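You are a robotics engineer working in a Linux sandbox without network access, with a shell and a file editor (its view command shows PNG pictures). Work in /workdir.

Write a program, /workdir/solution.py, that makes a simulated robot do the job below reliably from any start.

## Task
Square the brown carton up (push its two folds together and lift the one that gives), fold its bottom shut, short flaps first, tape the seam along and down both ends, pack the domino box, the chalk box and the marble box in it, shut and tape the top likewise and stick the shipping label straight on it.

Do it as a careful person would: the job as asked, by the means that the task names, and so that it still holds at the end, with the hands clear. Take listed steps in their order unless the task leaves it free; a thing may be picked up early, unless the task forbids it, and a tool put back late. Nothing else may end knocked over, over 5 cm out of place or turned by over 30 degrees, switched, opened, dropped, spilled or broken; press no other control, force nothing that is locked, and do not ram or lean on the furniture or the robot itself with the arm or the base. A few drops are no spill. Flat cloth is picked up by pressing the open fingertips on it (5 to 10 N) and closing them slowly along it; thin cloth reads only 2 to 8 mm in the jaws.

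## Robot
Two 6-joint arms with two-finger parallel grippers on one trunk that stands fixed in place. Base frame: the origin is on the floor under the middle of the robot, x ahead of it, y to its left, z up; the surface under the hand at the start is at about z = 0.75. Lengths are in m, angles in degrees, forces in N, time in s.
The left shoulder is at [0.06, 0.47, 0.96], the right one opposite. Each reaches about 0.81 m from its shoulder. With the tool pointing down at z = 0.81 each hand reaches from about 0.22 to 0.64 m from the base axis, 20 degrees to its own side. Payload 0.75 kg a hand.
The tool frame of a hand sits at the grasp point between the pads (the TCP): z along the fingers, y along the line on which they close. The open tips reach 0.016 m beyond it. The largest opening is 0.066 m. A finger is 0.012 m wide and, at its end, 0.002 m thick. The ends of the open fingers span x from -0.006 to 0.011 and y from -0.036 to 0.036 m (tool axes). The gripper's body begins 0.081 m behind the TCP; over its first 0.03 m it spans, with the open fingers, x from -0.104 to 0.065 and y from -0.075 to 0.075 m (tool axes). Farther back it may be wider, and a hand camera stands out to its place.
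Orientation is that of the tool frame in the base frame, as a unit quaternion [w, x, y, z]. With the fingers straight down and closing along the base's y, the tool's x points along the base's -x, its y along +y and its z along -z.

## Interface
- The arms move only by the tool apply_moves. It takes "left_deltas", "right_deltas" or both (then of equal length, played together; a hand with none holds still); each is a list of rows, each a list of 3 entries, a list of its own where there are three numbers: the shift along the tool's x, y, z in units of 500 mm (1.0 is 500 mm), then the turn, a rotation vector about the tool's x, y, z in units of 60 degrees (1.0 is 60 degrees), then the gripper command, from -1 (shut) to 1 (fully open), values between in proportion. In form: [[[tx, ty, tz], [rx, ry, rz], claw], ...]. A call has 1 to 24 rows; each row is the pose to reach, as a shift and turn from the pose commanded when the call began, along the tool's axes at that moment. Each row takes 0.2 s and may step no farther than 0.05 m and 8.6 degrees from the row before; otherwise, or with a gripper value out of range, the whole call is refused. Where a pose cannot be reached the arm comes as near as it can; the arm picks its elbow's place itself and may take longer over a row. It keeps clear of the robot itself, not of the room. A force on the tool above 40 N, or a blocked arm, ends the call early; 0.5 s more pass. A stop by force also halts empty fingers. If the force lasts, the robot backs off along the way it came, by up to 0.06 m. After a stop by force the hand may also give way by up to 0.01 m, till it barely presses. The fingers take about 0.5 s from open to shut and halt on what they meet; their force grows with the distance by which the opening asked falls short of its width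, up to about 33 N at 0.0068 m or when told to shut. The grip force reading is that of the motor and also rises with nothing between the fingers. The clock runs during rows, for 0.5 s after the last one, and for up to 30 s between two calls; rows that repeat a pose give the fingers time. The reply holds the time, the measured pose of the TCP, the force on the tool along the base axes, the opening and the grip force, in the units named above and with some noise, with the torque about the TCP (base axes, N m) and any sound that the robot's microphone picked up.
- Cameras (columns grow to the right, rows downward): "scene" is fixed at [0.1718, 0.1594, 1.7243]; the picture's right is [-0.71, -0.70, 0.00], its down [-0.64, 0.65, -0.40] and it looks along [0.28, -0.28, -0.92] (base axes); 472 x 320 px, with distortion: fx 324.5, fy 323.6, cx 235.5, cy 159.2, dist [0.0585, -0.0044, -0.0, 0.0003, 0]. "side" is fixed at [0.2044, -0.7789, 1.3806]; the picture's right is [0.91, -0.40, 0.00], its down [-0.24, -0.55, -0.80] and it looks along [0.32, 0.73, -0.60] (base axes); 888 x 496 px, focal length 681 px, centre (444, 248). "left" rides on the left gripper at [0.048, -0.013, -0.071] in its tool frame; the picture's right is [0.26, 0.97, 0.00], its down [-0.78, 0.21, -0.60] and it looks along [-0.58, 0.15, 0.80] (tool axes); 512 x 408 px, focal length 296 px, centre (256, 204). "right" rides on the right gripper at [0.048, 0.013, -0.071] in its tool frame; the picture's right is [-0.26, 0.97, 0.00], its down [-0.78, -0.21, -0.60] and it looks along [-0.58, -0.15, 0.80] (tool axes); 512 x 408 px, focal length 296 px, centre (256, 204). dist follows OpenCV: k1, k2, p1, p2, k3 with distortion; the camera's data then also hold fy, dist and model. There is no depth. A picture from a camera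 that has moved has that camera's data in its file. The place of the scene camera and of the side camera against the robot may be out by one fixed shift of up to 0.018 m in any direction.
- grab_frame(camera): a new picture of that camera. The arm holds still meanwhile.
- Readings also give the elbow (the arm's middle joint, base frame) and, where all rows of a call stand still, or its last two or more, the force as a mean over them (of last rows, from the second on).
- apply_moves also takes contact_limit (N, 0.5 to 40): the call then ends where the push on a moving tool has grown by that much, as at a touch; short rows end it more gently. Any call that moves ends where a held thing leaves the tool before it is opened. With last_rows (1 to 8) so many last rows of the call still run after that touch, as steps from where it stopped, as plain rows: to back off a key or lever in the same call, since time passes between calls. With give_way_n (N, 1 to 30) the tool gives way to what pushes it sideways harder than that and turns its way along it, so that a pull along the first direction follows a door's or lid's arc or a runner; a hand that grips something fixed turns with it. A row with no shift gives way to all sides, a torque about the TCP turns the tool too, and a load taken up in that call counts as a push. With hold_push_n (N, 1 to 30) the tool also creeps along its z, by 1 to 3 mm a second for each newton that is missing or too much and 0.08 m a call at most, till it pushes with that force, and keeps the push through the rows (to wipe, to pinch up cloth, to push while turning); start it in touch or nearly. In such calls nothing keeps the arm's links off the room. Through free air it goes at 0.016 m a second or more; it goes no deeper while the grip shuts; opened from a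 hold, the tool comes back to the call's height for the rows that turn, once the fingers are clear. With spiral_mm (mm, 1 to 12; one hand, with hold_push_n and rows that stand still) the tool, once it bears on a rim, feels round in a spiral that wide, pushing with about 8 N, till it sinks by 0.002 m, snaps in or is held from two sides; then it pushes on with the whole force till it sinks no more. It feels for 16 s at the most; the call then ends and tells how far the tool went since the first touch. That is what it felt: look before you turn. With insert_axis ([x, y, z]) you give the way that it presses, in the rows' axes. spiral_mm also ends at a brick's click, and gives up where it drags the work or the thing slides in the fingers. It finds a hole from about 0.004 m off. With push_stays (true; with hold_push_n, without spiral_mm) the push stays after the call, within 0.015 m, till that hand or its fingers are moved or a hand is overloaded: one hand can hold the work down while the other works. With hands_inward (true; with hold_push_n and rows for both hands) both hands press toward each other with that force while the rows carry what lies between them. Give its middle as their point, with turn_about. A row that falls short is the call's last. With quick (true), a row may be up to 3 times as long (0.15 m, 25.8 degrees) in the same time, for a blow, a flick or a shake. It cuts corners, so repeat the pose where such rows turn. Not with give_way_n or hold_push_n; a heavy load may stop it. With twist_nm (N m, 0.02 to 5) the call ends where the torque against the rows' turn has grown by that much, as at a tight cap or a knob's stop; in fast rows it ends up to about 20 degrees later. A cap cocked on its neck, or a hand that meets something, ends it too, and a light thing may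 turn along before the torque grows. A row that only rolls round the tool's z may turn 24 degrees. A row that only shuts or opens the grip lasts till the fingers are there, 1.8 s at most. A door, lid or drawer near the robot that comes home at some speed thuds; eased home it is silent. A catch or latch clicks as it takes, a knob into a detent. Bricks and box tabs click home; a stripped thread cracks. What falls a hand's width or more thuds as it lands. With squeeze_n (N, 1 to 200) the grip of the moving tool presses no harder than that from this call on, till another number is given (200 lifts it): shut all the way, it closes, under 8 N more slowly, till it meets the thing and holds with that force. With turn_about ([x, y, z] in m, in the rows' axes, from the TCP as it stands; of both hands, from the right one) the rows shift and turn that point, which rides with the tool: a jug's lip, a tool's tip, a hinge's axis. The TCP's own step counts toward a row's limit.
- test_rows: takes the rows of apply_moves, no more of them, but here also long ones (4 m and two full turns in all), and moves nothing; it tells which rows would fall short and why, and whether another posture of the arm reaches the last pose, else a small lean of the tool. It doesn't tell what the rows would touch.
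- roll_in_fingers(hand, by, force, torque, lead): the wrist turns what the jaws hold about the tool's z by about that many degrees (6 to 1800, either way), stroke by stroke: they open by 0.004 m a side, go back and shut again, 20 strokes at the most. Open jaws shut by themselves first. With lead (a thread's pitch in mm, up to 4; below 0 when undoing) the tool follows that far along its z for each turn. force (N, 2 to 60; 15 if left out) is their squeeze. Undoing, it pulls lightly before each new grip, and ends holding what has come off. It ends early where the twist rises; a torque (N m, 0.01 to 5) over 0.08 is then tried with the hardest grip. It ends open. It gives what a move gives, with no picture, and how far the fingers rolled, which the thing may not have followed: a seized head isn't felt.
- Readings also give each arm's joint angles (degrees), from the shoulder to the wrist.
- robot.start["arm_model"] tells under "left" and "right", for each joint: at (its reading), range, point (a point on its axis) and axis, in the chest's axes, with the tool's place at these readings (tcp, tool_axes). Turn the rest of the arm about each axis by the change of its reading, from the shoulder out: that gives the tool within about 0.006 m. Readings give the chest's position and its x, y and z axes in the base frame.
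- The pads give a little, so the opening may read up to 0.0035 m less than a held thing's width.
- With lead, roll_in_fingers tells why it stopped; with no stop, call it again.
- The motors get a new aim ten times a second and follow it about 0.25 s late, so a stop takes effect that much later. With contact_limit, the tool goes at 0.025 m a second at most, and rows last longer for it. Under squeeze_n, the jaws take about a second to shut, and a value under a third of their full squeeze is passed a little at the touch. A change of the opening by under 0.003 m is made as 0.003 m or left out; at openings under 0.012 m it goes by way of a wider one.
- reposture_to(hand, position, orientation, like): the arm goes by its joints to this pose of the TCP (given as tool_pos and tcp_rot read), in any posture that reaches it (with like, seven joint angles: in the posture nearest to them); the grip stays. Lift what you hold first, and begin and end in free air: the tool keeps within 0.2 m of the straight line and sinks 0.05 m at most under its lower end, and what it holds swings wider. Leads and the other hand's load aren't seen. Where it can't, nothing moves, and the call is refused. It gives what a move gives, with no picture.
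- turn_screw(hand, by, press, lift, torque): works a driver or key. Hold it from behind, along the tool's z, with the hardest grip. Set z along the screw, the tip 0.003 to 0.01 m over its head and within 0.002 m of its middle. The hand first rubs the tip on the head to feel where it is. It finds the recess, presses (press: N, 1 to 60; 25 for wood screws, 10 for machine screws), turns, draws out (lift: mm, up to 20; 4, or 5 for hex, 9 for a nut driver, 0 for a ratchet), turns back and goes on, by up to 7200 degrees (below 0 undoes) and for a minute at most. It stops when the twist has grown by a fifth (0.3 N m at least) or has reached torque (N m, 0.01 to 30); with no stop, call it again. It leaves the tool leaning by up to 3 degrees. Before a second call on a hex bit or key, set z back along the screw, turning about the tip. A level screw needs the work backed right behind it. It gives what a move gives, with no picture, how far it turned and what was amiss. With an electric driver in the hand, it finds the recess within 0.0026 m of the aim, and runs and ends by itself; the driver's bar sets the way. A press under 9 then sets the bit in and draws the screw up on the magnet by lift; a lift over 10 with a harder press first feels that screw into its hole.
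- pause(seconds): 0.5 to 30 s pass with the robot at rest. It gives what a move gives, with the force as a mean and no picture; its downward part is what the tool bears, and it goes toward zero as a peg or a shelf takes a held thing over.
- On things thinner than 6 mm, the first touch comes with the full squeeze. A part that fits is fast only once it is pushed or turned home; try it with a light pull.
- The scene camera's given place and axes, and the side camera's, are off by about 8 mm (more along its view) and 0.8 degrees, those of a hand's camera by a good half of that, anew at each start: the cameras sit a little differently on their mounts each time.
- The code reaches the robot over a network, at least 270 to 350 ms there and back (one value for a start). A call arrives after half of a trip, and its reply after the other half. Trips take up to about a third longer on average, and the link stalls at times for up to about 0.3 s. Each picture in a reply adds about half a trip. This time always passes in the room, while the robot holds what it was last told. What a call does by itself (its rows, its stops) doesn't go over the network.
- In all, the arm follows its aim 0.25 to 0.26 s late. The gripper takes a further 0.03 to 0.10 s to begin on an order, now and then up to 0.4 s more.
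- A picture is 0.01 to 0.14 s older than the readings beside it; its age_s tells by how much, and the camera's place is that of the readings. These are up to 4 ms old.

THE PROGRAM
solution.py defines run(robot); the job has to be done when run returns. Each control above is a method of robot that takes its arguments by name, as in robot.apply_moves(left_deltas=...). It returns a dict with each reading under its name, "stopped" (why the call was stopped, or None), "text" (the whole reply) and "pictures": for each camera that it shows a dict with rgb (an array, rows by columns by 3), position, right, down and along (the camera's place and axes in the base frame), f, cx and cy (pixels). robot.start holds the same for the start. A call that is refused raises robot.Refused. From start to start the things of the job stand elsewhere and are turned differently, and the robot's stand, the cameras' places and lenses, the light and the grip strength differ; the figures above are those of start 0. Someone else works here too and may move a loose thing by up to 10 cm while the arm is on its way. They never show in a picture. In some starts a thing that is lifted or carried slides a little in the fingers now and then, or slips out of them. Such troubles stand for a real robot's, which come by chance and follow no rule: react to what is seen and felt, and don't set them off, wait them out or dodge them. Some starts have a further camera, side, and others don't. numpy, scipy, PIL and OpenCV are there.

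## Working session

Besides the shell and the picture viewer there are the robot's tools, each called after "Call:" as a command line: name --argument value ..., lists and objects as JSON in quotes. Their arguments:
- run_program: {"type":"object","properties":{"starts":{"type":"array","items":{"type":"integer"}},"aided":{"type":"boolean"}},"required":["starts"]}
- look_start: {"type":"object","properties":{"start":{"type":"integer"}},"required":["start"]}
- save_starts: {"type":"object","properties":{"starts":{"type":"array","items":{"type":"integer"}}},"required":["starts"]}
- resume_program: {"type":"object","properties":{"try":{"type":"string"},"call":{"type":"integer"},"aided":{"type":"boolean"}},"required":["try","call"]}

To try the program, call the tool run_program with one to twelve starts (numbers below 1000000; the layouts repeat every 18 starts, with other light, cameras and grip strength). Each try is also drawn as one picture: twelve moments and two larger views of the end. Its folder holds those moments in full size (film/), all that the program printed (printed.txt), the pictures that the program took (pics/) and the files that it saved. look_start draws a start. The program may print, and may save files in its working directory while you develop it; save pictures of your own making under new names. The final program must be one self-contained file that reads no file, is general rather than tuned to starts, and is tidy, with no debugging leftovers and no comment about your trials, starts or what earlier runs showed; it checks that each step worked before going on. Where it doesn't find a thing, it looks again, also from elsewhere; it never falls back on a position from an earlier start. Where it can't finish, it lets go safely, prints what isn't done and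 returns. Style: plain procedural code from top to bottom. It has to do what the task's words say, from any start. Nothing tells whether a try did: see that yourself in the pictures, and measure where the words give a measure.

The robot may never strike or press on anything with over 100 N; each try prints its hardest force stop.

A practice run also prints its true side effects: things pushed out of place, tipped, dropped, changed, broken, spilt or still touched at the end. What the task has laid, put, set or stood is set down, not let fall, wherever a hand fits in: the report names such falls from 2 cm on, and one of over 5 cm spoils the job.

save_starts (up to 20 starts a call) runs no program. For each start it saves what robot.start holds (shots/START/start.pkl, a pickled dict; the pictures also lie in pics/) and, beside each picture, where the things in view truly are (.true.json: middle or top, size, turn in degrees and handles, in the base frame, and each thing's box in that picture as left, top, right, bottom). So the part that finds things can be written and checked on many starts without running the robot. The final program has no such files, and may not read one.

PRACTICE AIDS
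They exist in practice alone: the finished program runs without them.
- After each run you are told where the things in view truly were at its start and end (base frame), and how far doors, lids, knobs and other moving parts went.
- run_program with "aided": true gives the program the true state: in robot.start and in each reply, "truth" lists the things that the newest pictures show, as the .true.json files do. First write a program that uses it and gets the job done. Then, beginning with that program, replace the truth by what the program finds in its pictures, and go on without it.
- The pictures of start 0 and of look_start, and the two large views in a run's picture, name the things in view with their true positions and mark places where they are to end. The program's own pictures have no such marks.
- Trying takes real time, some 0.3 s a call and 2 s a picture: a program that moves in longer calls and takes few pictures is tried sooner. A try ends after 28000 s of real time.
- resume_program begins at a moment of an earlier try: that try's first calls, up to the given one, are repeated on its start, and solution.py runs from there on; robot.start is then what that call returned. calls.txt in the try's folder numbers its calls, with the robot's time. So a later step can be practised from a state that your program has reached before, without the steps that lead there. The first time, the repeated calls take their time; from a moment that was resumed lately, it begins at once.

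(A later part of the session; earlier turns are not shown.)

```bash
cd /workdir && cat src/a_base.py src/c_room.py
```

```text
from itertools import groupby, product

import cv2
import numpy as np
from scipy.sparse.csgraph import dijkstra
from scipy.spatial.distance import cdist
from scipy.spatial.transform import Rotation

HANDS = ('left', 'right')
X, Y, Z = np.eye(3)
S = {}          # what is known: the robot, its last readings, its calibration, the things


class Failed(Exception):
    """A step of the job that could not be done."""


def check(condition, complaint):
    if not condition:
        raise Failed(complaint)


# ---------------------------------------------------------------- geometry

def sind(a):
    return np.sin(np.radians(a))


def cosd(a):
    return np.cos(np.radians(a))


def norm(v):
    return float(np.linalg.norm(v))


def unit(v):
    return np.asarray(v, float) / norm(v)


def ramp(x, a, b):
    """Goes from 0 at a to 1 at b."""
    return np.clip((x - a) / (b - a), 0, 1)


def wrap(a, period=360):
    return (a + period / 2) % period - period / 2


def heading(a):
    return np.array([cosd(a), sind(a), 0.0])


def yaw_of(v):
    return float(np.degrees(np.arctan2(v[1], v[0])))


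def turn(degrees):
    """Rotation matrix of a rotation vector in degrees."""
    return cv2.Rodrigues(np.radians(np.array(degrees, float)))[0]


def turn_of(R):
    return np.degrees(Rotation.from_matrix(R).as_rotvec())


def axes_zy(z, y):
    """Tool axes with the fingers along z, closing as near along y as can be."""
    z = unit(z)
    y = unit(y - z * np.dot(y, z))
    return np.column_stack([np.cross(y, z), y, z])


def axes_zx(z, x):
    z = unit(z)
    x = unit(x - z * np.dot(x, z))
    return np.column_stack([x, np.cross(z, x), z])


def placed(point, R, offset):
    """The tool pose that brings the tool's point `offset` to `point`."""
    return point - R @ np.asarray(offset, float), R


def shifted(target, by):
    """A pose with its grip, shifted and without any push."""
    return (target[0] + by, *target[1:3])


def backed(target, far, width=0.04):
    """A pose drawn back along the fingers, with these open."""
    return target[0] - target[1][:, 2] * far, target[1], claw(width)


# ---------------------------------------------------------------- the arms

LIMITS = np.array([[-175, 175], [-104, 70], [2, 178], [-175, 175], [-105, 126], [-175, 175]], float)
STIFFNESS = np.array([3.7, 3.7, 3.7, 0.9, 1.7, 0.18])      # N m for a degree
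UPPER, FORE, HAND, BEND = 0.30594, 0.3, 0.1997, 11.31
SIDE = {'left': -1, 'right': 1}
OTHER = {'left': 'right', 'right': 'left'}
TIP = 0.016


def about_z(a):
    c, s = cosd(a), sind(a)
    return np.array([[c, -s, 0], [s, c, 0], [0, 0, 1.0]])


def about_y(a):
    c, s = cosd(a), sind(a)
    return np.array([[c, 0, s], [0, 1.0, 0], [-s, 0, c]])


def shoulder(hand):
    return np.array([0.06, -SIDE[hand] * 0.47, 0.96])


def links(hand, q):
    """Elbow, wrist, TCP and tool axes at the joint angles q."""
    s = SIDE[hand]
    A = about_z(s * q[0])
    B = A @ about_y(q[1] + q[2])
    R = B @ about_z(s * q[3]) @ about_y(q[4]) @ about_z(s * q[5])
    elbow = shoulder(hand) + A @ about_y(q[1] + BEND)[:, 2] * UPPER
    wrist = elbow + B[:, 2] * FORE
    return elbow, wrist, wrist + R[:, 2] * HAND, R


def forward(hand, q):
    return links(hand, q)[2:]


def inverse(hand, p, R, near=None, margin=0.0):
    """Joint angles for a tool pose, in the posture nearest to `near`; None if there are none."""
    s = SIDE[hand]
    d = p - R[:, 2] * HAND - shoulder(hand)
    reach = norm(d)
    if not 0.1 < reach < UPPER + FORE - 0.002 - margin * 0.002:
        return None
    azimuth = yaw_of(d)
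    down = np.degrees(np.arccos(d[2] / reach))
    q2 = down - BEND - np.degrees(np.arccos((UPPER ** 2 + reach ** 2 - FORE ** 2) / (2 * UPPER * reach)))
    pitch = down + np.degrees(np.arccos((FORE ** 2 + reach ** 2 - UPPER ** 2) / (2 * FORE * reach)))
    W = (about_z(azimuth) @ about_y(pitch)).T @ R
    found = []
    for f in (1, -1):
        q = np.array([s * azimuth, q2, pitch - q2, s * yaw_of(f * W[:, 2]),
                      f * np.degrees(np.arccos(np.clip(W[2, 2], -1, 1))), s * yaw_of([-f * W[2, 0], f * W[2, 1]])])
        if (q >= LIMITS[:, 0] + margin).all() and (q <= LIMITS[:, 1] - margin).all():
            found.append(q)
    near = np.array([30, 0, 90, 0, 90, 0]) if near is None else near
    return min(found, key=lambda q: np.abs(q - near).sum()) if found else None


def read_pose(hand):
    w, x, y, z = S['read'][hand + '_tcp_rot']
    return np.array(S['read'][hand + '_tool_pos']), Rotation.from_quat([x, y, z, w]).as_matrix()


def read_joints(hand):
    coarse = np.delete(S['read'][hand + '_joint angles'], 2)
    fine = inverse(hand, *read_pose(hand), near=coarse)
    return coarse if fine is None or np.abs(fine - coarse).max() > 0.5 else fine


def joints(hand):
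    """The true joint angles: the readings plus their calibrated offsets."""
    return read_joints(hand) + S[hand]['offset']


def pose(hand):
    return forward(hand, joints(hand))


def aim(hand):
    """What the hand was last told: position, axes, grip and push."""
    return (*forward(hand, S[hand]['aim']), S[hand]['grip'], S[hand]['push'])


def gap(hand):
    return S['read'][hand + '_finger_gap']


def claw(width):
    return float(np.clip(2 * width / 0.066 - 1, -1, 1))


def call(name, **arguments):
    reply = getattr(S['robot'], name)(**arguments)
    if 'time' in reply:
        S['read'] = reply
        S['heard'] += ''.join(line for line in reply['text'].split('\n') if line.startswith('heard'))
    return reply


def trailing(hand, q, way):
    """How far the soft joints stay behind their command when they move in the senses `way`."""
    elbow, wrist, tcp, _ = links(hand, q)
    out = heading(SIDE[hand] * q[0])
    load = 9.81 * np.dot(0.85 * elbow + 0.99 * wrist + 0.36 * tcp - 2.2 * shoulder(hand), out)
    friction = np.array([0.17, 0.1 + 0.16 * load, 0.32, 0.23, 0.29, 0.23]) * S[hand]['friction']
    return friction * way + np.array([0, -0.06 - 0.17 * load, -0.5, 0.05, 0.12, 0])


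def yielding(hand, q, forces):
    """How far the soft joints give way where the hand exerts forces: a list of (force, its point in tool axes)."""
    elbow, wrist, tcp, R = links(hand, q)
    s = SIDE[hand]
    across, fore = about_z(s * q[0])[:, 1], unit(wrist - elbow)
    axes = np.array([s * Z, across, across, s * fore, turn(fore * s * q[3]) @ across, s * R[:, 2]])
    origins = np.array([shoulder(hand), shoulder(hand), elbow, wrist, wrist, wrist])
    return sum((axes * np.cross(tcp + R @ point - origins, force)).sum(1) for force, point in forces) / STIFFNESS


def reposture(hand, q, command):
    """Have the robot take an arm to the joint angles q, at which its tool reads as `command`."""
    call('reposture_to', hand=hand, position=command[0].tolist(), like=np.insert(q - S[hand]['offset'], 2, 0).tolist(),
         orientation=np.roll(Rotation.from_matrix(command[1]).as_quat(), 1).tolist())
    S[hand].update(command=command, aim=q, way=np.zeros(6), push=np.zeros(3))


def sync(hand):
    """Command the pose where the arm stands, so that the commanded pose is known exactly."""
    try:
        reposture(hand, joints(hand), read_pose(hand))
    except S['robot'].Refused:
        S[hand].update(command=read_pose(hand), aim=joints(hand), way=np.zeros(6), push=np.zeros(3))


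def rows_of(hand, commands):
    p0, R0 = S[hand]['command']
    return [[(R0.T @ (p - p0) / 0.5).tolist(), (turn_of(R0.T @ R) / 60).tolist(), float(g)] for p, R, g in commands]


def empty(hand):
    """Note that a hand holds nothing and pushes with its fingertips."""
    S[hand].update(point=np.array([0, 0, TIP]), weight=(np.zeros(3), np.zeros(3)), load=None)


def idle(hand):
    return S[hand]['load'] is None and not S[hand]['push'].any()


def play(tracks, **options):
    """Run lists of (true joint angles, grip, push) for one or both arms. False if the robot stopped early."""
    commands = {hand: [] for hand in tracks}
    last = {hand: S[hand]['command'] for hand in tracks}
    for hand in tracks:
        S[hand]['aim'] = joints(hand)
    for k in range(max(len(track) for track in tracks.values())):
        goal, parts = {}, 1
        for hand, track in tracks.items():
            q, grip, push = track[min(k, len(track) - 1)]
            arm = S[hand]
            arm['way'] = np.clip(arm['way'] + (q - arm['aim']) / 0.25, -1, 1)
            arm.update(aim=q, grip=grip, push=push)
            given = yielding(hand, q, [(push, arm['point']), arm['weight']])
            p, R = forward(hand, q - arm['offset'] + trailing(hand, q, arm['way']) + given)
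            goal[hand] = p, turn_of(last[hand][1].T @ R)
            parts = max(parts, int(norm(p - last[hand][0]) / 0.049) + 1, int(norm(goal[hand][1]) / 8.4) + 1)
        for hand, (p, spin) in goal.items():
            p0, R0 = last[hand]
            commands[hand] += [(p0 + (p - p0) * i / parts, R0 @ turn(spin * i / parts), S[hand]['grip'])
                               for i in range(1, parts + 1)]
            last[hand] = commands[hand][-1][:2]
    for k in range(0, len(commands[hand]), 24):
        reply = call('apply_moves', **{h + '_deltas': rows_of(h, c[k:k + 24]) for h, c in commands.items()}, **options)
        for hand in tracks:
            S[hand]['command'] = commands[hand][k:k + 24][-1][:2]
        if reply['stopped'] or 'out of reach' in reply['text']:
            pressing = {h: [(S[h]['aim'], S[h]['grip'], S[h]['push'])] for h in HANDS if h not in tracks and S[h]['push'].any()}
            for hand in HANDS:
                sync(hand)
            if pressing:
                play(pressing)
            return False
    return True


def track_of(hand, poses):
    """Joint angles, grip and push along a list of (position, axes[, grip[, push]])."""
    q, grip, track = S[hand]['aim'], S[hand]['grip'], []
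    for target in poses:
        q, before = inverse(hand, target[0], target[1], near=q), q
        if q is None or (track and np.abs(q - before).max() > 60):
            raise Failed(f'the {hand} hand cannot reach {np.round(target[0], 3)}')
        grip = target[2] if len(target) > 2 else grip
        track.append((q, grip, target[3] if len(target) > 3 else np.zeros(3)))
    return track


def follow(hold=0, left=None, right=None, **options):
    """Move along lists of poses, one for each row."""
    lists = {hand: poses for hand, poses in zip(HANDS, (left, right)) if poses}
    return play({hand: track_of(hand, poses + poses[-1:] * hold) for hand, poses in lists.items()}, **options)


def between(a, b, count):
    """Poses from a to b. The grip is b's from the first; a push grows or fades on the way."""
    spin = turn_of(a[1].T @ b[1])
    pushes = [end[3] if len(end) > 3 else np.zeros(3) for end in (a, b)]
    return [(a[0] + (b[0] - a[0]) * f, a[1] @ turn(spin * f), *b[2:3],
             *([pushes[0] + (pushes[1] - pushes[0]) * f] if len(b) > 2 else [])) for f in np.arange(1, count + 1) / count]


def rows_needed(a, b, step):
    return int(max(norm(b[0] - a[0]) / step, norm(turn_of(a[1].T @ b[1])) / min(7, step * 250))) + 1


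def move(left=None, right=None, step=0.035, **options):
    """Move one or both tools in a straight line to (position, axes[, grip])."""
    goals = {hand: goal for hand, goal in zip(HANDS, (left, right)) if goal is not None}
    count = max(rows_needed(aim(hand), goal, step) for hand, goal in goals.items())
    return follow(**{hand: between(aim(hand), goal, count) for hand, goal in goals.items()}, **options)


def shift(hand, by, push=None, **options):
    p, R, grip, _ = aim(hand)
    return move(**{hand: (p + by, R, grip, np.zeros(3) if push is None else push)}, **options)


def sweep(poses_at, a, b, step, **options):
    """Move along the poses that a function gives by hand, for values from a to b."""
    poses = [poses_at(value) for value in np.linspace(a, b, int(abs(b - a) / step + 0.99) + 1)[1:]]
    return follow(**{hand: [both[hand] for both in poses] for hand in poses[0]}, **options)


def set_grip(hand, grip, hold=2, **options):
    return play({hand: [(S[hand]['aim'], grip, S[hand]['push'])] * (1 + hold)}, **options)


def joint_track(hand, way, grip, step):
    """Rows that lead by the joints through a list of joint angles."""
    track, grip = [], S[hand]['grip'] if grip is None else grip
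    for a, b in zip([S[hand]['aim'], *way], way):
        poses = [forward(hand, q) for q in np.linspace(a, b, 11)]
        count = 10 * max(max(norm(m[0] - n[0]) / step, norm(turn_of(m[1].T @ n[1])) / (190 * step))
                         for m, n in zip(poses, poses[1:]))
        count = int(max(count, np.abs(b - a).max() / 12)) + 1
        track += [(q, grip, np.zeros(3)) for q in np.linspace(a, b, count + 1)[1:]]
    return track


def swing_joints(hand, way, grip=None, step=0.04):
    """Move by the joints through a list of joint angles. Rows cannot turn the wrist over, so the robot does that."""
    for flipped, part in groupby(way, lambda q: q[4] < 0):
        part = list(part)
        if flipped != (S[hand]['aim'][4] < 0):
            try:
                reposture(hand, part[0], forward(hand, part[0] - S[hand]['offset']))
            except S['robot'].Refused:
                return False
        if not play({hand: joint_track(hand, part, grip, step)}):
            return False
    return True


def carry(hand, poses):
    """Move along poses with something in the hand, going on after a stop. False if it has been lost."""
    for _ in range(3):
        if follow(**{hand: poses}, hold=1) or gap(hand) < 0.001:
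            break
        poses = poses[int(np.argmin([rows_needed(aim(hand), target, 0.004) for target in poses])):]
    return gap(hand) >= 0.001


# ---------------------------------------------------------------- room to move

def block(centre, size, R=np.eye(3)):
    return np.array(centre, float), R, np.array(size, float) / 2


def outline(low, high, spacing=0.022):
    """Points along the edges of a box."""
    lines = [np.linspace(a, b, int(abs(b - a) / spacing) + 2) for a, b in zip(low, high)]
    grid = np.stack(np.meshgrid(*lines, indexing='ij'), -1).reshape(-1, 3)
    return grid[((grid == np.array(low)) | (grid == np.array(high))).sum(1) >= 2]


TRUNK = [block([-0.08, 0, 0.798], [0.52, 1.4, 0.08]), block([0, 0, 1.3], [0.08, 0.08, 1.0]),
         *(block(shoulder(hand) - Z * 0.06, [0.17, 0.17, 0.17]) for hand in HANDS)]
HOUSING = np.vstack([outline([-0.017, -0.075, -0.097], [0.017, 0.075, -0.078]),
                     outline([0.02, -0.03, -0.092], [0.068, 0.03, -0.068]),
                     outline([-0.104, -0.026, -0.14], [-0.035, 0.026, -0.09]),
                     outline([-0.035, -0.028, -0.24], [0.028, 0.028, -0.1], 0.035)])
FINGER = np.array([[x, y, z] for z, xs, ys in ((0.016, (-0.003, 0.008), (0.002,)), (-0.003, (-0.01, 0.013), (0, 0.01)),
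                                               (-0.022, (-0.018, 0.019), (0, 0.018)), (-0.04, (-0.025, 0.025), (0.005, 0.025)),
                                               (-0.06, (-0.025, 0.025), (0.005, 0.03))) for x in xs for y in ys])
FINGER_ROOT = np.array([[-0.03, 0.0, -0.085], [-0.03, 0.05, -0.085], [0.02, 0.04, -0.05]])
PARKED = {'left': np.array([25.0, -25, 125, 0, 75, 20]), 'right': np.array([25.0, -25, 125, 0, 75, 20])}


def gripper_points(width):
    finger = FINGER + [0, width / 2, 0]
    return np.vstack([finger, finger * [1, -1, 1], HOUSING])


def body(hand, q, grip=None):
    """Points on a hand, its forearm and what it holds, with a radius for each."""
    elbow, wrist, p, R = links(hand, q)
    points = gripper_points(gap(hand) if grip is None else (grip + 1) * 0.033)
    points = p + (points if S[hand]['load'] is None else np.vstack([points, S[hand]['load']])) @ R.T
    return np.vstack([points, np.linspace(wrist, elbow, 9)]), np.r_[np.zeros(len(points)), np.full(9, 0.045)]


def eaves(x):
    """The room under the flared flaps of the upright carton: a hand does not get down into it."""
    return [block(on_flap(k, x[k], 0.06) - Z * 0.045, [2 * LONG, 0.02, 0.07], about_z(x[YAW]))
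            for k in (LEFT, RIGHT) if x[k] < -15 and x[PITCH] == x[TILT] == 0]


def room(*without):
    """The blocks of everything known to stand around."""
    boxes = TRUNK + [block([0.7, 0, S['table'] - 0.05], [1.2, 2, 0.1])] * ('table' not in without)
    for name, x in S['things'].items():
        if name not in without:
            boxes = boxes + list(shape_at(name)[1]) + (eaves(x) if name == 'carton' else [])
    return boxes


def clearance(solid, boxes):
    """The smallest distance of a body from the blocks; below zero where it is in one."""
    centres, axes, halves = map(np.array, zip(*boxes))
    d = np.abs((solid[0] - centres[:, None]) @ axes) - halves[:, None]
    return float((np.linalg.norm(np.maximum(d, 0), axis=-1) + np.minimum(d.max(-1), 0) - solid[1]).min())


def apart(a, b):
    return float((cdist(a[0], b[0]) - a[1][:, None] - b[1]).min())


def joint_way(hand, poses, first):
    """Joint angles along the poses, beginning in the posture nearest to `first`; None where there is no such way."""
    way, q = [], first
    for target in poses:
        q = inverse(hand, target[0], target[1], near=q, margin=4)
        if q is None or (way and np.abs(q - way[-1]).max() > 110):
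            return None
        way.append(q)
    return np.array(way)


def ease(way):
    """Degrees that a way keeps from the joints' ends and from a straight wrist or elbow."""
    return float(min((way - LIMITS[:, 0]).min(), (LIMITS[:, 1] - way).min(), np.abs(way[:, 4]).min() - 12,
                     way[:, 2].min() - 25))


def postures(hand, poses):
    """The ways along the poses with the wrist bent either way."""
    ways = {bend: joint_way(hand, poses, np.array([0, 0, 0, 0, 900 * bend, 0])) for bend in (1, -1)}
    return [way for bend, way in ways.items() if way is not None and (bend * way[:, 4] > 12).all()]


def effort(a, b):
    """About the seconds that it takes from one set of joint angles to another."""
    return np.linalg.norm((a - b) * [1.4, 1.4, 1.2, 0.7, 0.9, 0.7], axis=-1) / 40


def rate(hand, poses, boxes, wanted=0.02):
    """The best posture for a list of poses: what speaks against it (infinite if it cannot be done), and its joint angles."""
    best = np.inf, None
    for way in postures(hand, poses):
        free = min(clearance(body(hand, q, target[2] if len(target) > 2 else None), boxes) for q, target in zip(way, poses))
        cost = (4 * ramp(ease(way), 16, -8) ** 2 + 6 * max(0, 1 - free / wanted) ** 2 + 0.04 * effort(way[0], S[hand]['aim'])
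                + 0.2 * (way[0, 4] * S[hand]['aim'][4] < 0))
        if free > 0 and cost < best[0]:
            best = cost, way
    return best


def choose(hand, options, poses_of, boxes, wanted=0.02):
    """Out of (cost, option) pairs the option whose poses suit the arm best, with its joint angles."""
    best = np.inf, None, None
    for price, option in sorted(options, key=lambda pair: pair[0]):
        if price < best[0]:
            cost, way = rate(hand, poses_of(option), boxes, wanted)
            best = min(best, (price + cost, option, way), key=lambda entry: entry[0])
    if best[2] is None:
        raise Failed(f'the {hand} arm has no room or no reach')
    return best[1:]


def route(hand, goal, grip, wanted=0.03):
    """Joint angles to pass on a free way to the goal; None if there is none. The wrist flips only by itself."""
    start, boxes, other = S[hand]['aim'], room(), body(OTHER[hand], joints(OTHER[hand]))

    def free(q):
        solid = body(hand, q, grip)
        return min(clearance(solid, boxes), apart(solid, other) - 0.01)

    def passable(a, b):
        return all(free(q) > min(wanted, *(room_there + 0.05 * effort(q, end) for end, room_there in ends)) - 0.004
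                   for q in np.linspace(a, b, int(effort(a, b) * 14) + 2))

    ends, nodes, flips = [(q, free(q)) for q in (start, goal)], [start, goal], []
    if start[4] * goal[4] > 0 and passable(start, goal):
        return [goal]
    for q in (start, goal):
        p, R = forward(hand, q)
        nodes += [inverse(hand, p + by * far, R, q, 6) for by in (Z, -R[:, 2], Z - R[:, 2]) for far in (0.05, 0.11)]
    nodes = nodes[:2] + [q for q in nodes[2:] if q is not None and abs(q[4]) > 16]
    random = np.random.default_rng(int(wanted * 1000))
    for k in range(500):
        q = start + (goal - start) * random.uniform() + random.normal([0, -15, 5, 0, 0, 0], 12 + k / 15)
        q = np.clip(q, LIMITS[:, 0] + 12, LIMITS[:, 1] - 12)
        q[4] = 18 if start[4] * goal[4] < 0 and k % 2 else q[4]
        if len(nodes) < 120 and abs(q[4]) >= 18 and q[2] > 35 and free(q) > wanted + 0.01:
            flips += [len(nodes)] if q[4] == 18 else []
            nodes += [q, q * [1, 1, 1, 1, -1, 1]] if q[4] == 18 else [q]
    nodes = np.array(nodes)
    cost = np.where(nodes[:, None, 4] * nodes[:, 4] > 0, effort(nodes[:, None], nodes) + 0.3, 0)
    for k in flips:
        cost[k, k + 1] = cost[k + 1, k] = 1
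    passed = set()
    for _ in range(600):
        before, path = dijkstra(cost, indices=0, return_predecessors=True)[1], [1]
        if before[1] < 0:
            return None
        while path[0]:
            path.insert(0, before[path[0]])
        for a, b in zip(path, path[1:]):
            if (a, b) not in passed and not passable(nodes[a], nodes[b]):
                cost[a, b] = cost[b, a] = 0
                break
            passed.add((a, b))
        else:
            return list(nodes[path[1:]])


def travel(hand, goal, grip=None):
    """Take an arm to the joint angles `goal`, clear of everything known. An idle other arm may have to give way."""
    other = OTHER[hand]
    for tries in range(4):
        if tries == 2:
            swing_joints(hand, route(hand, PARKED[hand], None) or [])
        way = route(hand, goal, grip)
        if way is None and idle(other):
            swing_joints(other, route(other, PARKED[other], None) or [])
            way = route(hand, goal, grip)
        way = way or route(hand, goal, grip, 0.02) or route(hand, goal, grip, 0.012)
        check(way, f'the {hand} arm finds no free way')
        if swing_joints(hand, way, grip) and np.abs(joints(hand) - goal).max() < 12:
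            return
        sync(hand)
    raise Failed(f'the {hand} arm is held up on its way')


def park(hand):
    travel(hand, PARKED[hand])


def make_room(hand, way):
    """Park the other arm if it stands idle near the way of this one."""
    other = body(OTHER[hand], joints(OTHER[hand]))
    if idle(OTHER[hand]) and min(apart(body(hand, q), other) for q in way) < 0.05:
        park(OTHER[hand])
```

```bash
cd /workdir && cat src/f_look.py src/e_things.py src/y_job.py src/z_run.py; cat runs/113_start74/marks.txt; cat dev/mk.sh; ls dev/*.py | head -100 | tr '\n' ' '
```

```text
# ---------------------------------------------------------------- looking

def look(hand, points, far=0.3, lean=30, side=None):
    """A picture of points from about `far`, `lean` degrees from straight above them, if given toward `side`."""
    other, boxes, middle = body(OTHER[hand], joints(OTHER[hand])), room(), points.mean(0)
    mount_p, mount_R = S[hand]['mount']
    options = []
    for slant in range(0, 81, 16):
        for azimuth in range(0, 360 if slant else 1, 30):
            way = heading(azimuth) * sind(slant) + Z * cosd(slant)
            sight = np.linspace(middle + way * 0.1, middle + way * far, 8)
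            price = ((slant - lean) / 30) ** 2 + (0 if side is None else 2 * (1 - heading(azimuth) @ side))
            price += 3 * (apart((sight, np.zeros(8)), other) < 0.05) + 3 * (clearance((sight, 0), boxes) < 0.01)
            for roll, scale in product(range(0, 360, 30), (1, 0.8)):
                view = dict(S[hand]['view'], p=middle + way * far * scale, R=axes_zy(-way, heading(roll)) @ turn(X * -9))
                target = (*placed(view['p'], view['R'] @ mount_R.T, mount_p), 1.0)
                q = inverse(hand, *target[:2], near=S[hand]['aim'], margin=8)
                if q is not None and apart(body(hand, q, 1.0), other) > 0.05:
                    missed = 1 - sample(view['free'], project(view, points)).mean()
                    options.append((price + 6 * missed + 2 * (1 - scale) + 0.1 * effort(q, S[hand]['aim']), target))
    _, way = choose(hand, options, lambda target: [target], boxes, 0.04)
    travel(hand, way[0], 1.0)
    return still_picture(hand)


def points_of(name):
    return shape_at(name)[0][:, 0]


def still_picture(hand):
    """A picture once the arm has come to rest."""
    call('pause', seconds=0.5)
    return picture(hand)


def nearer_hand(points):
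    return 'left' if points[:, 1].mean() > -0.05 else 'right'


def find(name, shots=()):
    """Look for a box, the label or the gun: where it was last seen, wherever pictures hint at it, and all over the table."""
    def closer(x):
        points = model_of(name)(x)[0][:, 0]
        views = [look(nearer_hand(points), points, 0.33, 10), look(nearer_hand(points), points, 0.28, 25)]
        shots.extend(views)
        return locate(name, views)

    side, shots, tried = 1 - 2 * (name == 'gun'), list(shots), []
    if name in S['things']:
        shots.append(look(nearer_hand(points_of(name)), points_of(name), 0.33, 10))
    for sign, (x, y) in product((side, -side), ((0.45, 0.35), (0.42, 0.08), (0.6, 0.12), (0.3, 0.3), (0.45, 0.6), (0.6, 0.35))):
        hint, strength, _ = likeliest(name, shots)
        if strength > 1.2 and all(norm(hint[:2] - other[:2]) > 0.02 for other in tried):
            tried.append(hint)
            if closer(hint):
                return
        points = np.array([[x, sign * y, S['table'] + 0.04]])
        shots.append(look(nearer_hand(points), points, 0.33, 10))
    raise Failed(f'the {name} was not found')


def find_large(name, shots, guess, yaws, steps, bare=0.0):
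    """Find the flat carton or the stand by their edges, with more pictures if need be."""
    model = model_of(name)
    for hand in (*HANDS, None):
        places = edge_places(best_shots(shots, model(guess), 5), name, guess, yaws, 0.18, 5, bare)
        x, strength, total = best_fit(name, shots, places, steps)
        if strength > 0.8 and total > 150:
            S['things'][name] = x
            return
        if hand:
            shots = shots + [look(hand, model(guess)[0][::4, 0], 0.4)]
    raise Failed(f'the {name} was not found')


def survey():
    """Calibrate the arms and find all things of the job, and the bare part of the table."""
    shots = calibrate()
    S['table'] += float(np.median([S['things'][name][2] - BOARD - S['table'] for name in TOPS if locate(name, shots)] or [0]))
    find_large('stand', shots, np.array([0.7, -0.15, S['table'], 0]), (-8, 0, 8), [0.001, 0.001, 0, 0.4])
    bare = (colour_map(shots, WOOD, S['table']) > 0.4) & (CELLS[..., 0] > S['things']['stand'][0] - TABLE_BEFORE_STAND)
    S['bare'] = cv2.distanceTransform(cv2.morphologyEx(bare.astype(np.uint8), cv2.MORPH_CLOSE, np.ones((3, 3))), cv2.DIST_L2, 3) * CELL
    find_large('carton', shots, np.r_[0.42, -0.18, S['table'] + 0.006, 90, 0, 90, 2, np.zeros(8)], range(48, 136, 6),
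               [0.001, 0.001, 0, 0.3] + [0] * 11, 0.085)
    for name in TOPS:
        if name not in S['things']:
            find(name, shots)


def flap_angle(shots, x, k, angles):
    """The angle at which one flap of the carton agrees best with the pictures; in doubt the expected one."""
    steps, scores = [slopes(shot, 1.6, True) for shot in shots], []
    for angle in angles:
        blocks = moved((np.zeros(3), carton_blocks(np.r_[x[:k], angle, x[k + 1:]])), x[:3], carton_axes(x))[1]
        shape = block_edges(blocks[k - NEAR + 4]), blocks
        found = [edge_strength(shot, step, project(shot, shape[0][in_sight(shot, shape)])) for shot, step in zip(shots, steps)]
        scores.append(sum((strength - 0.6 * seen).sum() for strength, seen in found))
    return angles[int(np.argmax(scores - 14 * ramp(np.abs(angles - x[k]), 3, 24)))]


def see_carton(hands=HANDS, flaps=(), shear=False, guesses=(), end_on=False):
    """Look at the carton and correct its place, the angles of the given flaps and, if asked, that of its walls."""
    model, x = model_of('carton'), S['things']['carton']
    points, hands = points_of('carton')[::6], [hand for hand in hands if idle(hand)]
    steps = np.r_[0.001, 0.001, 0.0004, 0.4, 0, 0, 0.6 * shear, [1.0 * (k in flaps) for k in range(NEAR, NEAR + 8)]]
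    shots = [look(hand, points, 0.4, 32, unit([-0.3, -SIDE[hand], 0])) for hand in hands]
    if end_on or x[TILT] > 45:
        shots.append(look(hands[-1], points, 0.36, 60, -X))
    for side, reach in ((-X, 0.12), (None, 0.2), (None, 0.2), (-X, 0.2)):
        places = [x, *guesses] + [place for guess in (x, *guesses) for place in edge_places(
            shots, 'carton', guess, guess[YAW] + np.arange(-150 * reach, 151 * reach, 6), reach, 3 if guess is x else 1)]
        found = best_fit('carton', shots, places, steps)[0]
        for k in flaps:
            found[k] = flap_angle(shots, found, k, np.arange(-72, 91 if x[k] > 45 else 70, 3))
        found, strength, total = refine(shots, model, found, steps, others_than('carton'), (1.6, 1.2, 0.9))
        if strength > 0.9 and total > 100:
            S['things']['carton'] = found
            return shots
        shots.append(look(hands[len(shots) % len(hands)], points, 0.42, 10 * len(shots), side))
    raise Failed('the carton was not seen where it should be')


def still_there(name, hands):
    """Check from where the hands are that a thing has not moved, and correct its place. If it has, find it anew."""
    x, shots = S['things'][name], [still_picture(hand) for hand in hands]
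    steps = np.r_[0.001, 0.001, 0, 0.4, np.zeros(len(x) - 4)]
    found, strength, _ = best_fit(name, shots, [x], steps)
    rival = best_fit(name, shots, edge_places(shots, name, x, x[YAW] + np.arange(-12, 13, 6), 0.1, 3), steps)[1]
    near = norm(found[:2] - x[:2]) < 0.008 and abs(found[YAW] - x[YAW]) < 5
    if near and strength > max(0.5 if name == 'carton' else 1.6, 0.85 * rival):
        S['things'][name] = found
        return True
    if name == 'carton':
        see_carton()
    else:
        find(name)
    return False


def approach(hand, options, poses_of):
    """Take a hand to the first pose of the option that suits its arm best; the earlier ones are preferred."""
    option, way = choose(hand, [(0.15 * k, option) for k, option in enumerate(options)], poses_of, room('carton'))
    travel(hand, way[0], poses_of(option)[0][2])
    return option


def reach_for(name, hand, options, poses_of):
    """Take a hand to the first pose of the best (cost, option) pair that `options` gives, with the thing in its place."""
    doubt = True
    for tries in range(4):
        before = S['things'][name]
        option, way = choose(hand, options(), poses_of, room(name))
        make_room(hand, way)
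        travel(hand, way[0], poses_of(option)[0][2])
        if not doubt or tries == 3 or still_there(name, HANDS if name == 'carton' else [hand]):
            return option
        doubt = norm(S['things'][name][:2] - before[:2]) > 0.006


# ---------------------------------------------------------------- the things of the job

BOARD = 0.006       # the thickness of the boards that things lie on
TABLE_BEFORE_STAND = 0.44       # how far the table reaches toward the robot from the leaflet's stand
WOOD, WOOD_TONE = 32, np.array([1.18, 1, 0.76])       # the hue of the table and of card, and their red, green and blue
ITEMS = {'domino box': (0.14, 0.05, 0.034), 'chalk box': (0.09, 0.054, 0.028), 'marble box': (0.055, 0.055, 0.045)}
LABEL = np.array([0.057, 0.038, 0.075])         # half its length, half its width, its height on the feeder
ROLL, ROLLER, HANDLE = np.array([[0, 0, 0.029], [0.104, -0.06, 0.029], [-0.127, -0.0255, 0.029]])      # on the lying gun


def rectangle(x0, x1, y0, y1, z):
    return line_edges((x0, y0, z), (x1, y0, z), (x1, y1, z), (x0, y1, z), (x0, y0, z))


SHAPES = {name: shape_of([block(Z * size[2] / 2, size)]) for name, size in ITEMS.items()}
SHAPES['label'] = (np.concatenate([rectangle(-LABEL[0], LABEL[0], -LABEL[1], LABEL[1], LABEL[2]),
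                                   rectangle(-0.024, 0.082, -0.057, 0.057, 0.073)[::2]]
                                  + [line_edges((x, y * 0.039, 0.074), (x, y * 0.049, 0.074))
                                     for x in (-0.0325, -0.025) for y in (1, -1)]),
                   [block([0.03, 0, 0.0365], [0.106, 0.116, 0.073]), block([-0.028, 0, 0.072], [0.058, 0.076, 0.002])])
SHAPES['gun'] = (np.concatenate([block_edges(block(HANDLE, [0.13, 0.0215, 0.027])), ring_edges(ROLL + Z * 0.023, 0.0545, 24),
                                 ring_edges(ROLL + Z * 0.023, 0.038, 20), ring_edges(ROLLER + Z * 0.023, 0.013, 8)]),
                 [block(HANDLE, [0.13, 0.0215, 0.027]), block(ROLLER - Z * 0.004, [0.026, 0.026, 0.05])]
                 + [block(ROLL - Z * 0.004, [0.1, 0.042, 0.05], about_z(a)) for a in (0, 45, 90, 135)])
SHAPES['stand'] = shape_of([block(about_y(30) @ [0.002, 0, 0.1535], [0.004, 0.425, 0.307], about_y(30))])
TOPS = {        # hue, height, patches of that hue, the turn after which these look alike, and after which the thing does
    'domino box': (124, 0.034, [(0, 0, 0.14, 0.05)], 180, 180),
    'chalk box': (214, 0.028, [(0, 0, 0.09, 0.054)], 180, 180),
    'marble box': (272, 0.045, [(0, 0, 0.055, 0.055)], 90, 90),
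    'label': (None, LABEL[2], [(0, 0, 0.114, 0.076)], 180, 360),
    'gun': (0, 0.047, [(0, 0, 0.068, 0.068), (*HANDLE[:2], 0.13, 0.024)], 360, 360)}

# A thing's place is (x, y, z, yaw). The carton's goes on: pitch, roll, the angle between its walls, and the
# angles of its flaps (near, far, left, right; upper end first), counted inward from straight.
YAW, PITCH, TILT, SHEAR, NEAR, FAR, LEFT, RIGHT = range(3, 11)
LONG, WIDE, HIGH, FLAP, CARD = 0.11, 0.075, 0.0505, 0.075, 0.0035        # the first three are halves


def carton_axes(x):
    return about_z(x[YAW]) @ about_y(x[PITCH]) @ turn(X * x[TILT])


def carton_blocks(x):
    """Four walls and eight flaps about the carton's middle, with x along the long walls and z along the folds."""
    side = heading(180 - x[SHEAR])
    out = np.cross(side, Z)
    walls, flaps = [], []
    for end in (1, -1):
        for middle, normal, half, high in ((-X * LONG, -out, WIDE, HIGH - CARD), (X * LONG, out, WIDE, HIGH - CARD),
                                           (side * WIDE, Y, LONG, HIGH), (-side * WIDE, -Y, LONG, HIGH)):
            middle, along, angle = middle + normal * CARD / 2, np.cross(Z, normal), x[NEAR + len(flaps)]
            way = end * Z * cosd(angle) - normal * sind(angle)
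            flaps.append(block(middle + end * Z * high + way * FLAP / 2, [CARD, 2 * half - 0.003, FLAP],
                               np.column_stack([np.cross(along, way), along, way])))
            walls.append(block(middle, [CARD, 2 * half, 2 * high], np.column_stack([normal, along, Z])))
    return walls[:4] + flaps


def model_of(name):
    """The function that gives a thing's shape from its place."""
    if name == 'carton':
        return lambda x: moved(shape_of(carton_blocks(x)), x[:3], carton_axes(x))
    return lambda x: moved(SHAPES[name], x[:3], about_z(x[YAW]))


def shape_at(name):
    return model_of(name)(S['things'][name])


def others_than(name):
    return [box for other in S['things'] if other != name for box in shape_at(other)[1]]


def best_fit(name, shots, guesses, steps):
    """The fit with most edge strength from several guesses: place, mean strength, total strength."""
    model, others = model_of(name), others_than(name)
    fits = [refine(best_shots(shots, model(guess), 6), model, guess, steps, others, (3, 1.6)) for guess in guesses]
    if not fits:
        return None, 0, 0
    x = max(fits, key=lambda fit: fit[1] * fit[2])[0]
    return refine(best_shots(shots, model(x), 6), model, x, steps, others, (1.6, 1.2, 0.9))


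def likeliest(name, shots):
    """The likeliest place of a box, the label or the gun in pictures, with its edges' mean and total strength."""
    hue, top, patches, alike, same = TOPS[name]
    z = S['things'][name][2] if name in S['things'] else S['table'] + BOARD
    model, guesses = model_of(name), [S['things'][name]] if name in S['things'] else []
    for x, y, yaw in colour_places(shots, hue, z + top, patches, range(0, alike, 10), 3):
        for guess in np.array([[x, y, z, yaw + more] for more in range(0, same, alike)]):
            guesses += edge_places(best_shots(shots, model(guess), 4), name, guess, guess[YAW] + np.arange(-24, 25, 4), 0.008, 2)
    return best_fit(name, shots, guesses, [0.001, 0.001, 0.0005, 0.8])


def locate(name, shots):
    """True, with its place noted, if a box, the label or the gun shows clearly in the pictures."""
    x, strength, total = likeliest(name, shots)
    if strength > 1.9 and total > 30:
        S['things'][name] = x
        return True
    return False


# ---------------------------------------------------------------- the job

def close_bottom():
    stand_on_flaps()
    close_end()


def fill():
    turn_over(pack_spot())
    flare_flaps()
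    pack()


def close_top():
    stand_carton(upright(True), 0)
    close_end()


STEPS = (('finding the things', survey), ('squaring the carton up', square_up), ('shutting and taping the bottom', close_bottom),
         ('packing the boxes', fill), ('shutting and taping the top', close_top), ('sticking the label on', stick_label))


def let_go(hand):
    """Set down what a hand still holds, and take the hand clear."""
    if S[hand]['load'] is not None:
        p, R = pose(hand)
        shift(hand, Z * (S['table'] - (p + S[hand]['load'] @ R.T)[:, 2].min()), step=0.01, contact_limit=8)
        set_grip(hand, claw(gap(hand) + 0.012), hold=3)
        empty(hand)
    if pose(hand)[0][2] < S['table'] + 0.23:
        lift_off(hand, Z * 0.06)
    park(hand)


def run(robot):
    begin(robot)
    for k, (_, step) in enumerate(STEPS):
        try:
            step()
        except Exception as trouble:
            print(f'Not done: {"; ".join(name for name, _ in STEPS[k:])}. Reason: {trouble}.')
            break
    else:
        print('The carton is packed, taped and labelled.')
    for hand in HANDS:
        try:
            let_go(hand)
        except Exception as trouble:
            print(f'The {hand} hand stays where it is: {trouble}.')
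survey1 38 t 51 cpu 18
square_up1 112 t 230 cpu 33
stand_carton1 130 t 268 cpu 36
stand_on_flaps1 130 t 268 cpu 36
fold_short_flaps1 138 t 291 cpu 36
fold_right_flap1 168 t 358 cpu 37
take_gun1 184 t 402 cpu 39
put_gun_back1 238 t 528 cpu 42
close_end1 251 t 553 cpu 44
stand_carton2 289 t 637 cpu 51
turn_over1 289 t 637 cpu 51
failed 394 t 846 cpu 77
#!/bin/bash
# mk.sh experiment.py : solution.py = src + dbg + experiment
cd /workdir; cat $(ls src/[a-z]*.py) dev/dbg.py dev/$1 > solution.py; python -m py_compile solution.py
dev/ba1.py dev/ba2.py dev/ba3.py dev/crop.py dev/dbg.py dev/dbg_old.py dev/design.py dev/dry.py dev/e1.py dev/e10.py dev/e11.py dev/e12.py dev/e13.py dev/e14.py dev/e15.py dev/e16.py dev/e17.py dev/e18.py dev/e19.py dev/e2.py dev/e20.py dev/e21.py dev/e22.py dev/e23.py dev/e24.py dev/e25.py dev/e26.py dev/e27.py dev/e28.py dev/e29.py dev/e3.py dev/e30.py dev/e31.py dev/e32.py dev/e33.py dev/e34.py dev/e35.py dev/e36.py dev/e37.py dev/e38.py dev/e39.py dev/e4.py dev/e40.py dev/e41.py dev/e42.py dev/e43.py dev/e44.py dev/e45.py dev/e46.py dev/e47.py dev/e48.py dev/e49.py dev/e5.py dev/e50.py dev/e51.py dev/e52.py dev/e53.py dev/e54.py dev/e55.py dev/e56.py dev/e57.py dev/e58.py dev/e59.py dev/e6.py dev/e60.py dev/e61.py dev/e62.py dev/e63.py dev/e64.py dev/e65.py dev/e66.py dev/e67.py dev/e68.py dev/e69.py dev/e69d.py dev/e7.py dev/e70.py dev/e71.py dev/e72.py dev/e73.py dev/e74.py dev/e75.py dev/e76.py dev/e8.py dev/e9.py dev/ed.py dev/full.py dev/g1.py dev/g2.py dev/kin.py dev/lay.py dev/lib0.py dev/mocks.py dev/mont.py dev/mosaic0.py dev/p1.py dev/p10.py dev/p11.py dev/p2.py dev/p3.py 
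```

```bash
cd /workdir && cat dev/whole_tail.py; echo ------; cat dev/e76.py | tail -40; echo -----; ls dev | grep -v '^[eq][0-9]'
```

```text
def _wrap(step):
    def g():
        try: globals()[step.__name__]()
        except Exception as e:
            print('FAILED',repr(e),[(x.name,x.lineno) for x in traceback.extract_tb(e.__traceback__) if x.name!='g'],DBG['n']); mark('failed'); raise
    return g
STEPS=[(n,_wrap(s)) for n,s in STEPS]
DBG['quiet']=True
------
        if t is not None: open('log.txt','a').write('%d %s %s\n'%(DBG['n'],name,t))
        return r
    globals()[name]=g
def cstate(*a): return '%s %s %s'%(np.round(S['things']['carton'][:3]*1000).astype(int),np.round(S['things']['carton'][3:11]).astype(int),ctext())
def marked(name):
    def t(*a):
        k=DBG.setdefault('count',{}); k[name]=k.get(name,0)+1
        if 'DRY' not in globals(): mark('%s%d'%(name,k[name]))
        return cstate()
    logged(name,t)
def lab(*a):
    l=DBG['now'].get('shipping label'); m,t,w=seam(); c=ctruth()
    if c: m=c[0]+c[1]@A(-.075*cosd(c[2]),0,.075*sind(c[2])+.0015)
    return l and (np.round(A(t,w,Z)@(l['centre']-m)*1000),l['yaw'],l['tilt'],l['foot_top_z'],ctext()[:30])
for n in 'survey square_up stand_on_flaps fold_short_flaps fold_right_flap take_gun put_gun_back close_end turn_over pack stand_carton'.split(): marked(n)
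logged('see_gun',lambda *a:'%s piv %.1f %s'%(np.round(S['right']['point']*1000,1),np.degrees(np.arcsin(S['right']['held'][1][2,0])),gtext()))
logged('start_tape',lambda r:'%s %s'%(r,gtext())); logged('tape_shown',lambda r,*a:np.round(r*100).astype(int).tolist() if np.isfinite(r).all() else np.round(r,2))
logged('taped',lambda r:r); logged('open_carton',cstate); logged('folds_give',lambda r,x,plan,most:(r,plan[1],most)); logged('overbend',cstate); logged('see_label',lambda r,*a:(r,lab()))
logged('still_there',lambda r,*a:None if r else a[0]); logged('set_box',lambda r,*a:a[:2])
def stages(first=0):
    for name,step in STEPS[first:]:
        globals()[step.__name__]()
    for h in HANDS: park(h)
    print('DONE')
logged('push_clear',lambda r,n:(S['things'][n],DBG['now'].get(n,{}).get('centre')))
logged('slide_flat',lambda r,g:'%s %s'%(np.round(g[:4],3),cstate()))
logged('roll_tape',lambda r,a,b,p:'%s %s %s %s'%(np.round(A(*b[:2])*1000),r is not None and round(norm(r),1),S['heard'],gtext()))
logged('see_roller',lambda r:'%s %s'%(np.round(S['roller'],3),gtext()))
_olf=on_long_flap; _fsf=fold_short_flaps; CNT=[0]
def on_long_flap(k,angle,azimuth):
    if CNT[0]==1 and k==LEFT:
        force = -np.interp(angle, (-25, 0), (2.5, 5)) * (Z + outward(k) * 0.3 * ramp(angle, 70, 45))
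        return on_edge(k, angle, 0.087, azimuth, 90 - 14 * ramp(angle, 45, 70), force)
    return _olf(k,angle,azimuth)
def fold_short_flaps():
    CNT[0]+=1
    if CNT[0]>1: print('again',cstate()); _fsf()
def run(robot):
    resume(robot,'107_start64','fold_short_flaps1'); DBG['quiet']=True
    guarded(shut_flaps)
-----
all.txt
ba1.py
ba2.py
ba3.py
crop.py
dbg.py
dbg_old.py
design.py
dry.py
ed.py
final.sh
full.py
g1.py
g2.py
gunba.pkl
gunba2.pkl
gunfits.pkl
gunshots.pkl
gunshots2.pkl
kin.py
lay.py
lg.sh
lib0.py
mk.sh
mocks.py
mont.py
mosaic0.py
p1.py
p10.py
p11.py
p2.py
p3.py
sm.sh
src_077
src_084
src_087
src_092
src_097
src_101
src_106
src_109
src_112
surveys.txt
t.py
tg.sh
tr.sh
u.py
v48.py
v48_old.py
vis0.py
whole_tail.py
```

```bash
cd /workdir && cat dev/dbg.py | head -90; sed -n 1,60p src/h_turn.py
```

```text
# ---- dev only
import pickle, os, time, traceback
np.set_printoptions(precision=4, suppress=True, linewidth=170)
DBG={'n':0,'T':{},'now':{},'quiet':False}
START=int(os.getcwd().split('start')[-1]) if 'start' in os.getcwd() else -1
def A(*v): return np.array(v,float)
_call=call; _picture=picture
def call(name,**kw):
    r=_call(name,**kw); DBG['n']+=1
    if r.get('truth'):
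        DBG['now']={t['name']:t for t in r['truth']}; DBG['T'].update(DBG['now'])
    if 'time' in r:
        extra=[l for l in r['text'].split('\n') if not l.startswith(('time','left_','right_','chest','left joints','right joints','stops so far'))]
        if extra and not DBG['quiet']: print('   >>',DBG['n'],[e[:150] for e in extra])
        with open('trace.txt','a') as f:
            where='>'.join(x.name for x in traceback.extract_stack()[:-1] if x.filename.endswith('solution.py') and x.name not in('run','stages','move','swing_joints','play','follow','<module>','call'))
            if extra: f.write('      >> %s %s\n'%([e[:200] for e in extra],[np.round(joints(h)).astype(int).tolist() for h in HANDS]))
            f.write('%d t=%.0f %s %s | %s\n'%(DBG['n'],r['time'],where,' '.join('%s %s e%s F%s g%.1f'%(h[0].upper(),np.round(pose(h)[0]*1000).astype(int),np.round((pose(h)[0]-aim(h)[0])*1000).astype(int),np.round(r[h+'_wrist_force']).astype(int),gap(h)*1000) for h in HANDS if h+'_deltas' in kw),ctext()+gtext()))
    return r
def picture(hand):
    s=_picture(hand); s['n']=DBG['n']; pickle.dump(dict(s,truth=DBG.get('now'),things=dict(S['things'])),open('shot_%03d.pkl'%DBG['n'],'wb')); return s
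def mark(name):
    open('marks.txt','a').write('%s %d t %.0f cpu %.0f\n'%(name,DBG['n'],S['read']['time'],time.process_time())); pickle.dump(({k:v for k,v in S.items() if k!='robot'},DBG),open(f'state_{name}.pkl','wb'))
def resume(robot,run,name):
    a,b=pickle.load(open(f'/workdir/runs/{run}/state_{name}.pkl','rb')); S.update(heard=''); S.update(a); [S[h].setdefault('gain',np.ones(3)) for h in HANDS]; DBG.update(b); S['robot']=robot; patch_view()
def ctruth(T=None):
    """front wall centre, axes (u,v,w), theta, flaps from whatever truth parts are listed"""
    T=T or DBG['now']; P={n[13:]:t for n,t in T.items() if n.startswith('brown carton ') and 'pivot' in t}
    w=[P[n]['now'] for n in('left wall','right wall') if n in P]+[180-P[n]['now'] for n in('back wall',) if n in P]
    t=w[0] if w else DBG.get('theta',90); DBG['theta']=t
    e=A(-cosd(t),0,sind(t)); n=A(sind(t),0,cosd(t)); a=A(.11,0,.0015); b=A(-.11,0,.0015); U,V=X,Y
    M={'left wall':(a+.15*e,-V),'right wall':(b,-V),'back wall':(b+.15*e,-V)}
    for end,s in(('bottom',-1),('top',1)):
        M[f'front {end} flap']=(s*.0505*V,-s*U); M[f'back {end} flap']=(b+.15*e+A(.11,0,.00175)+s*.0505*V,s*U)
        M[f'left {end} flap']=(a+.075*e+n*.00175+s*.047*V,-s*e); M[f'right {end} flap']=(b+.075*e-n*.00175+s*.047*V,s*e)
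    ks=[k for k in P if k in M]
    if len(ks)<2: return None
    F=A(1,-1,1); m=np.array([M[k][0]*F for k in ks]); d=np.array([P[k]['pivot'] for k in ks])
    H=(d-d.mean(0)).T@(m-m.mean(0))+0.01*sum(np.outer(P[k]['axis'],M[k][1]*F) for k in ks)
    Uu,_,Vt=np.linalg.svd(H); R=Uu@np.diag([1,1,np.linalg.det(Uu@Vt)])@Vt
    return d.mean(0)-R@m.mean(0),R*F,t,{''.join(x[0] if x not in('back','bottom') else x[:2] for x in k.split()[:2]):P[k]['now'] for k in ks if 'flap' in k}
def ctext(T=None):
    c=ctruth(T)
    if c is None: return ''
    O,R,t,f=c; mid=O+R@A(-.075*cosd(t),0,.075*sind(t)+.0015)
    return 'C%s y%.1f up%s th%.0f %s'%(np.round(mid*1000).astype(int),wrap(yaw_of(R[:,0] if abs(R[2,0])<.7 else R[:,2]),180),np.round(np.degrees(np.arcsin(R[2]))).astype(int),t,' '.join('%s=%.0f'%kv for kv in sorted(f.items()) if abs(kv[1])>2))
def side():
    if "side" in DBG.get("cams",()): call("grab_frame",camera="side")
def scene(): call('grab_frame',camera='scene')
def gtruth():
    g=DBG['now'].get('red tape gun')
    if not g: return None
    p,R=pose('right'); d=unit(np.array(g['centre'])-g['handles'][0]); z=unit(R[:,2]-d*(d@R[:,2])); a=turn(z*10.3)@d; b=np.cross(-z,a)
    return np.array(g['centre'])+a*.037+b*.009+z*.029,np.column_stack([a,b,-z])
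def gtext():
    g=gtruth()
    if 'gun' in S['things'] or g is None or 'carton' not in S['things']: return ''
    p,R=pose('right'); r=g[0]+g[1]@ROLLER; m,t,w=seam(); c=ctruth()
    if c: m=c[0]+c[1]@A(-.075*cosd(c[2]),0,.075*sind(c[2])+.0015)
    return ' G piv%.0f inp%.0f tool%s carton%s'%(np.degrees(np.arcsin(g[1][:,0]@R[:,2])),np.degrees(np.arcsin(g[1][:,0]@R[:,1])),np.round(R.T@(r-p)*1000).astype(int),np.round(A(t,w,Z)@(r-m)*1000).astype(int))
def rep(tag):
    print(tag,DBG['n'],np.round(S['things']['carton'][:3]*1000),np.round(S['things']['carton'][3:11]),ctext()); mark(tag)
def rep(tag):
    print(tag,DBG['n'],np.round(S['things']['carton'][:3]*1000),np.round(S['things']['carton'][3:11]),ctext()); mark(tag)
def guarded(f):
    try: f()
    except Failed as e: print('FAILED',e,[(x.name,x.lineno) for x in traceback.extract_tb(e.__traceback__)][1:]); mark('failed')

def patch_view():
    for h in HANDS:
        if 'view' not in S[h]:
            s=situated(dict(rgb=np.zeros((408,512,3),np.uint8),f=296.0,c=A(255.5,203.5),hand=h,q=PARKED[h],other=PARKED[h],gap=.066))
            S[h]['view']=dict(f=s['f'],c=s['c'],free=free_view(dict(s,masks=s['masks'][:2])))


# ---------------------------------------------------------------- turning the carton

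WORK_YAW = -22      # the heading of the seam at the work spot
PIVOT = np.array([0.055, 0, -0.035])        # where the hands squeeze the carton to tumble it, in its axes


def upright(closed):
    """The place of the carton at the work spot, with an open end up and the other one open or closed."""
    height = HIGH + (0.002 if closed else FLAP)
    return np.r_[work_spot() + Z * height, WORK_YAW, 0, 0, 90, np.zeros(4), np.full(4, 90 * closed)]


def carton_points(x):
    """Points on the carton's edges, in its own axes."""
    return shape_of(carton_blocks(x))[0][:, 0]


def carrying(x, goal, axes, lift):
    """The carton's middle and axes on a low way to the goal, where it has the given axes."""
    points, spin = carton_points(x), turn_of(axes @ carton_axes(x).T)
    parts = np.linspace(0, 1, int(max(norm(spin) / 6.5, norm(goal[:2] - x[:2]) / (0.008 + lift / 3))) + 2)[1:]
    way = []
    for part, up in [(0, 0.3), (0, 0.65), *((f, 1) for f in (0, *parts)), (1, 0.65), (1, 0.35), (1, 0.15), (1, -0.03)]:
        R = turn(spin * part) @ carton_axes(x)
        way.append((np.r_[x[:2] + part * (goal[:2] - x[:2]), S['table'] + up * lift - (points @ R[2]).min()], R))
    return way


def carry_carton(goal, lift):
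    """Pinch a flap of the carton's working end and stand the carton at the goal. False if it was lost on the way."""
    def pinch(k, side, sense):
        centre, R, _ = carton_blocks(S['things']['carton'])[4 + k - NEAR]
        return centre + R[:, 2] * (FLAP / 2 - 0.018), axes_zy(R[:, 1] * sind(side) - R[:, 2] * cosd(side), R[:, 0] * sense)

    def poses_of(option, every=4):
        x, (p, R) = S['things']['carton'], pinch(*option[1:4])
        at, axes = x[:3] + carton_axes(x) @ p, carton_axes(x) @ R
        axes = axes_zy(axes[:, 2] - Z * option[4], axes[:, 1])
        way = carrying(x, goal, about_z(goal[YAW] + option[0]), lift)
        held = [(c + K @ p, K @ R, -1.0) for c, K in way[::-every][::-1]]
        return [backed((at, axes), 0.06), (at, axes, claw(0.04)), *held, backed(held[-1], 0.05)]

    def options():
        x, found = S['things']['carton'], []
        points, blocks = carton_points(x), carton_blocks(x)
        for half in (0, 180):
            way = carrying(x, goal, about_z(goal[YAW] + half), lift)
            crowded = 6 * ramp(min(clearance((c + points @ K.T, 0), room('carton', 'table')) for c, K in way), 0.03, -0.01) ** 2
            for k, side, sense, dip in product(range(NEAR if lift else LEFT, RIGHT + 1), (0, 25, -25), (1, -1), (0, 0.14)):
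                p, R = pinch(k, side, sense)
                free = clearance((p + gripper_points(0.04) @ R.T, 0), blocks[:4 + k - NEAR] + blocks[5 + k - NEAR:])
                if free > 0.008 and (carton_axes(x) @ p)[2] > 0.04 and x[k] < 50:
                    found.append((crowded + len(way) / 20 + dip, (half, k, side, sense, dip)))
        return found

    poses = poses_of(reach_for('carton', 'right', options, poses_of), 1)
    move(right=poses[0])
    move(right=poses[1], step=0.015, hold=1)
```

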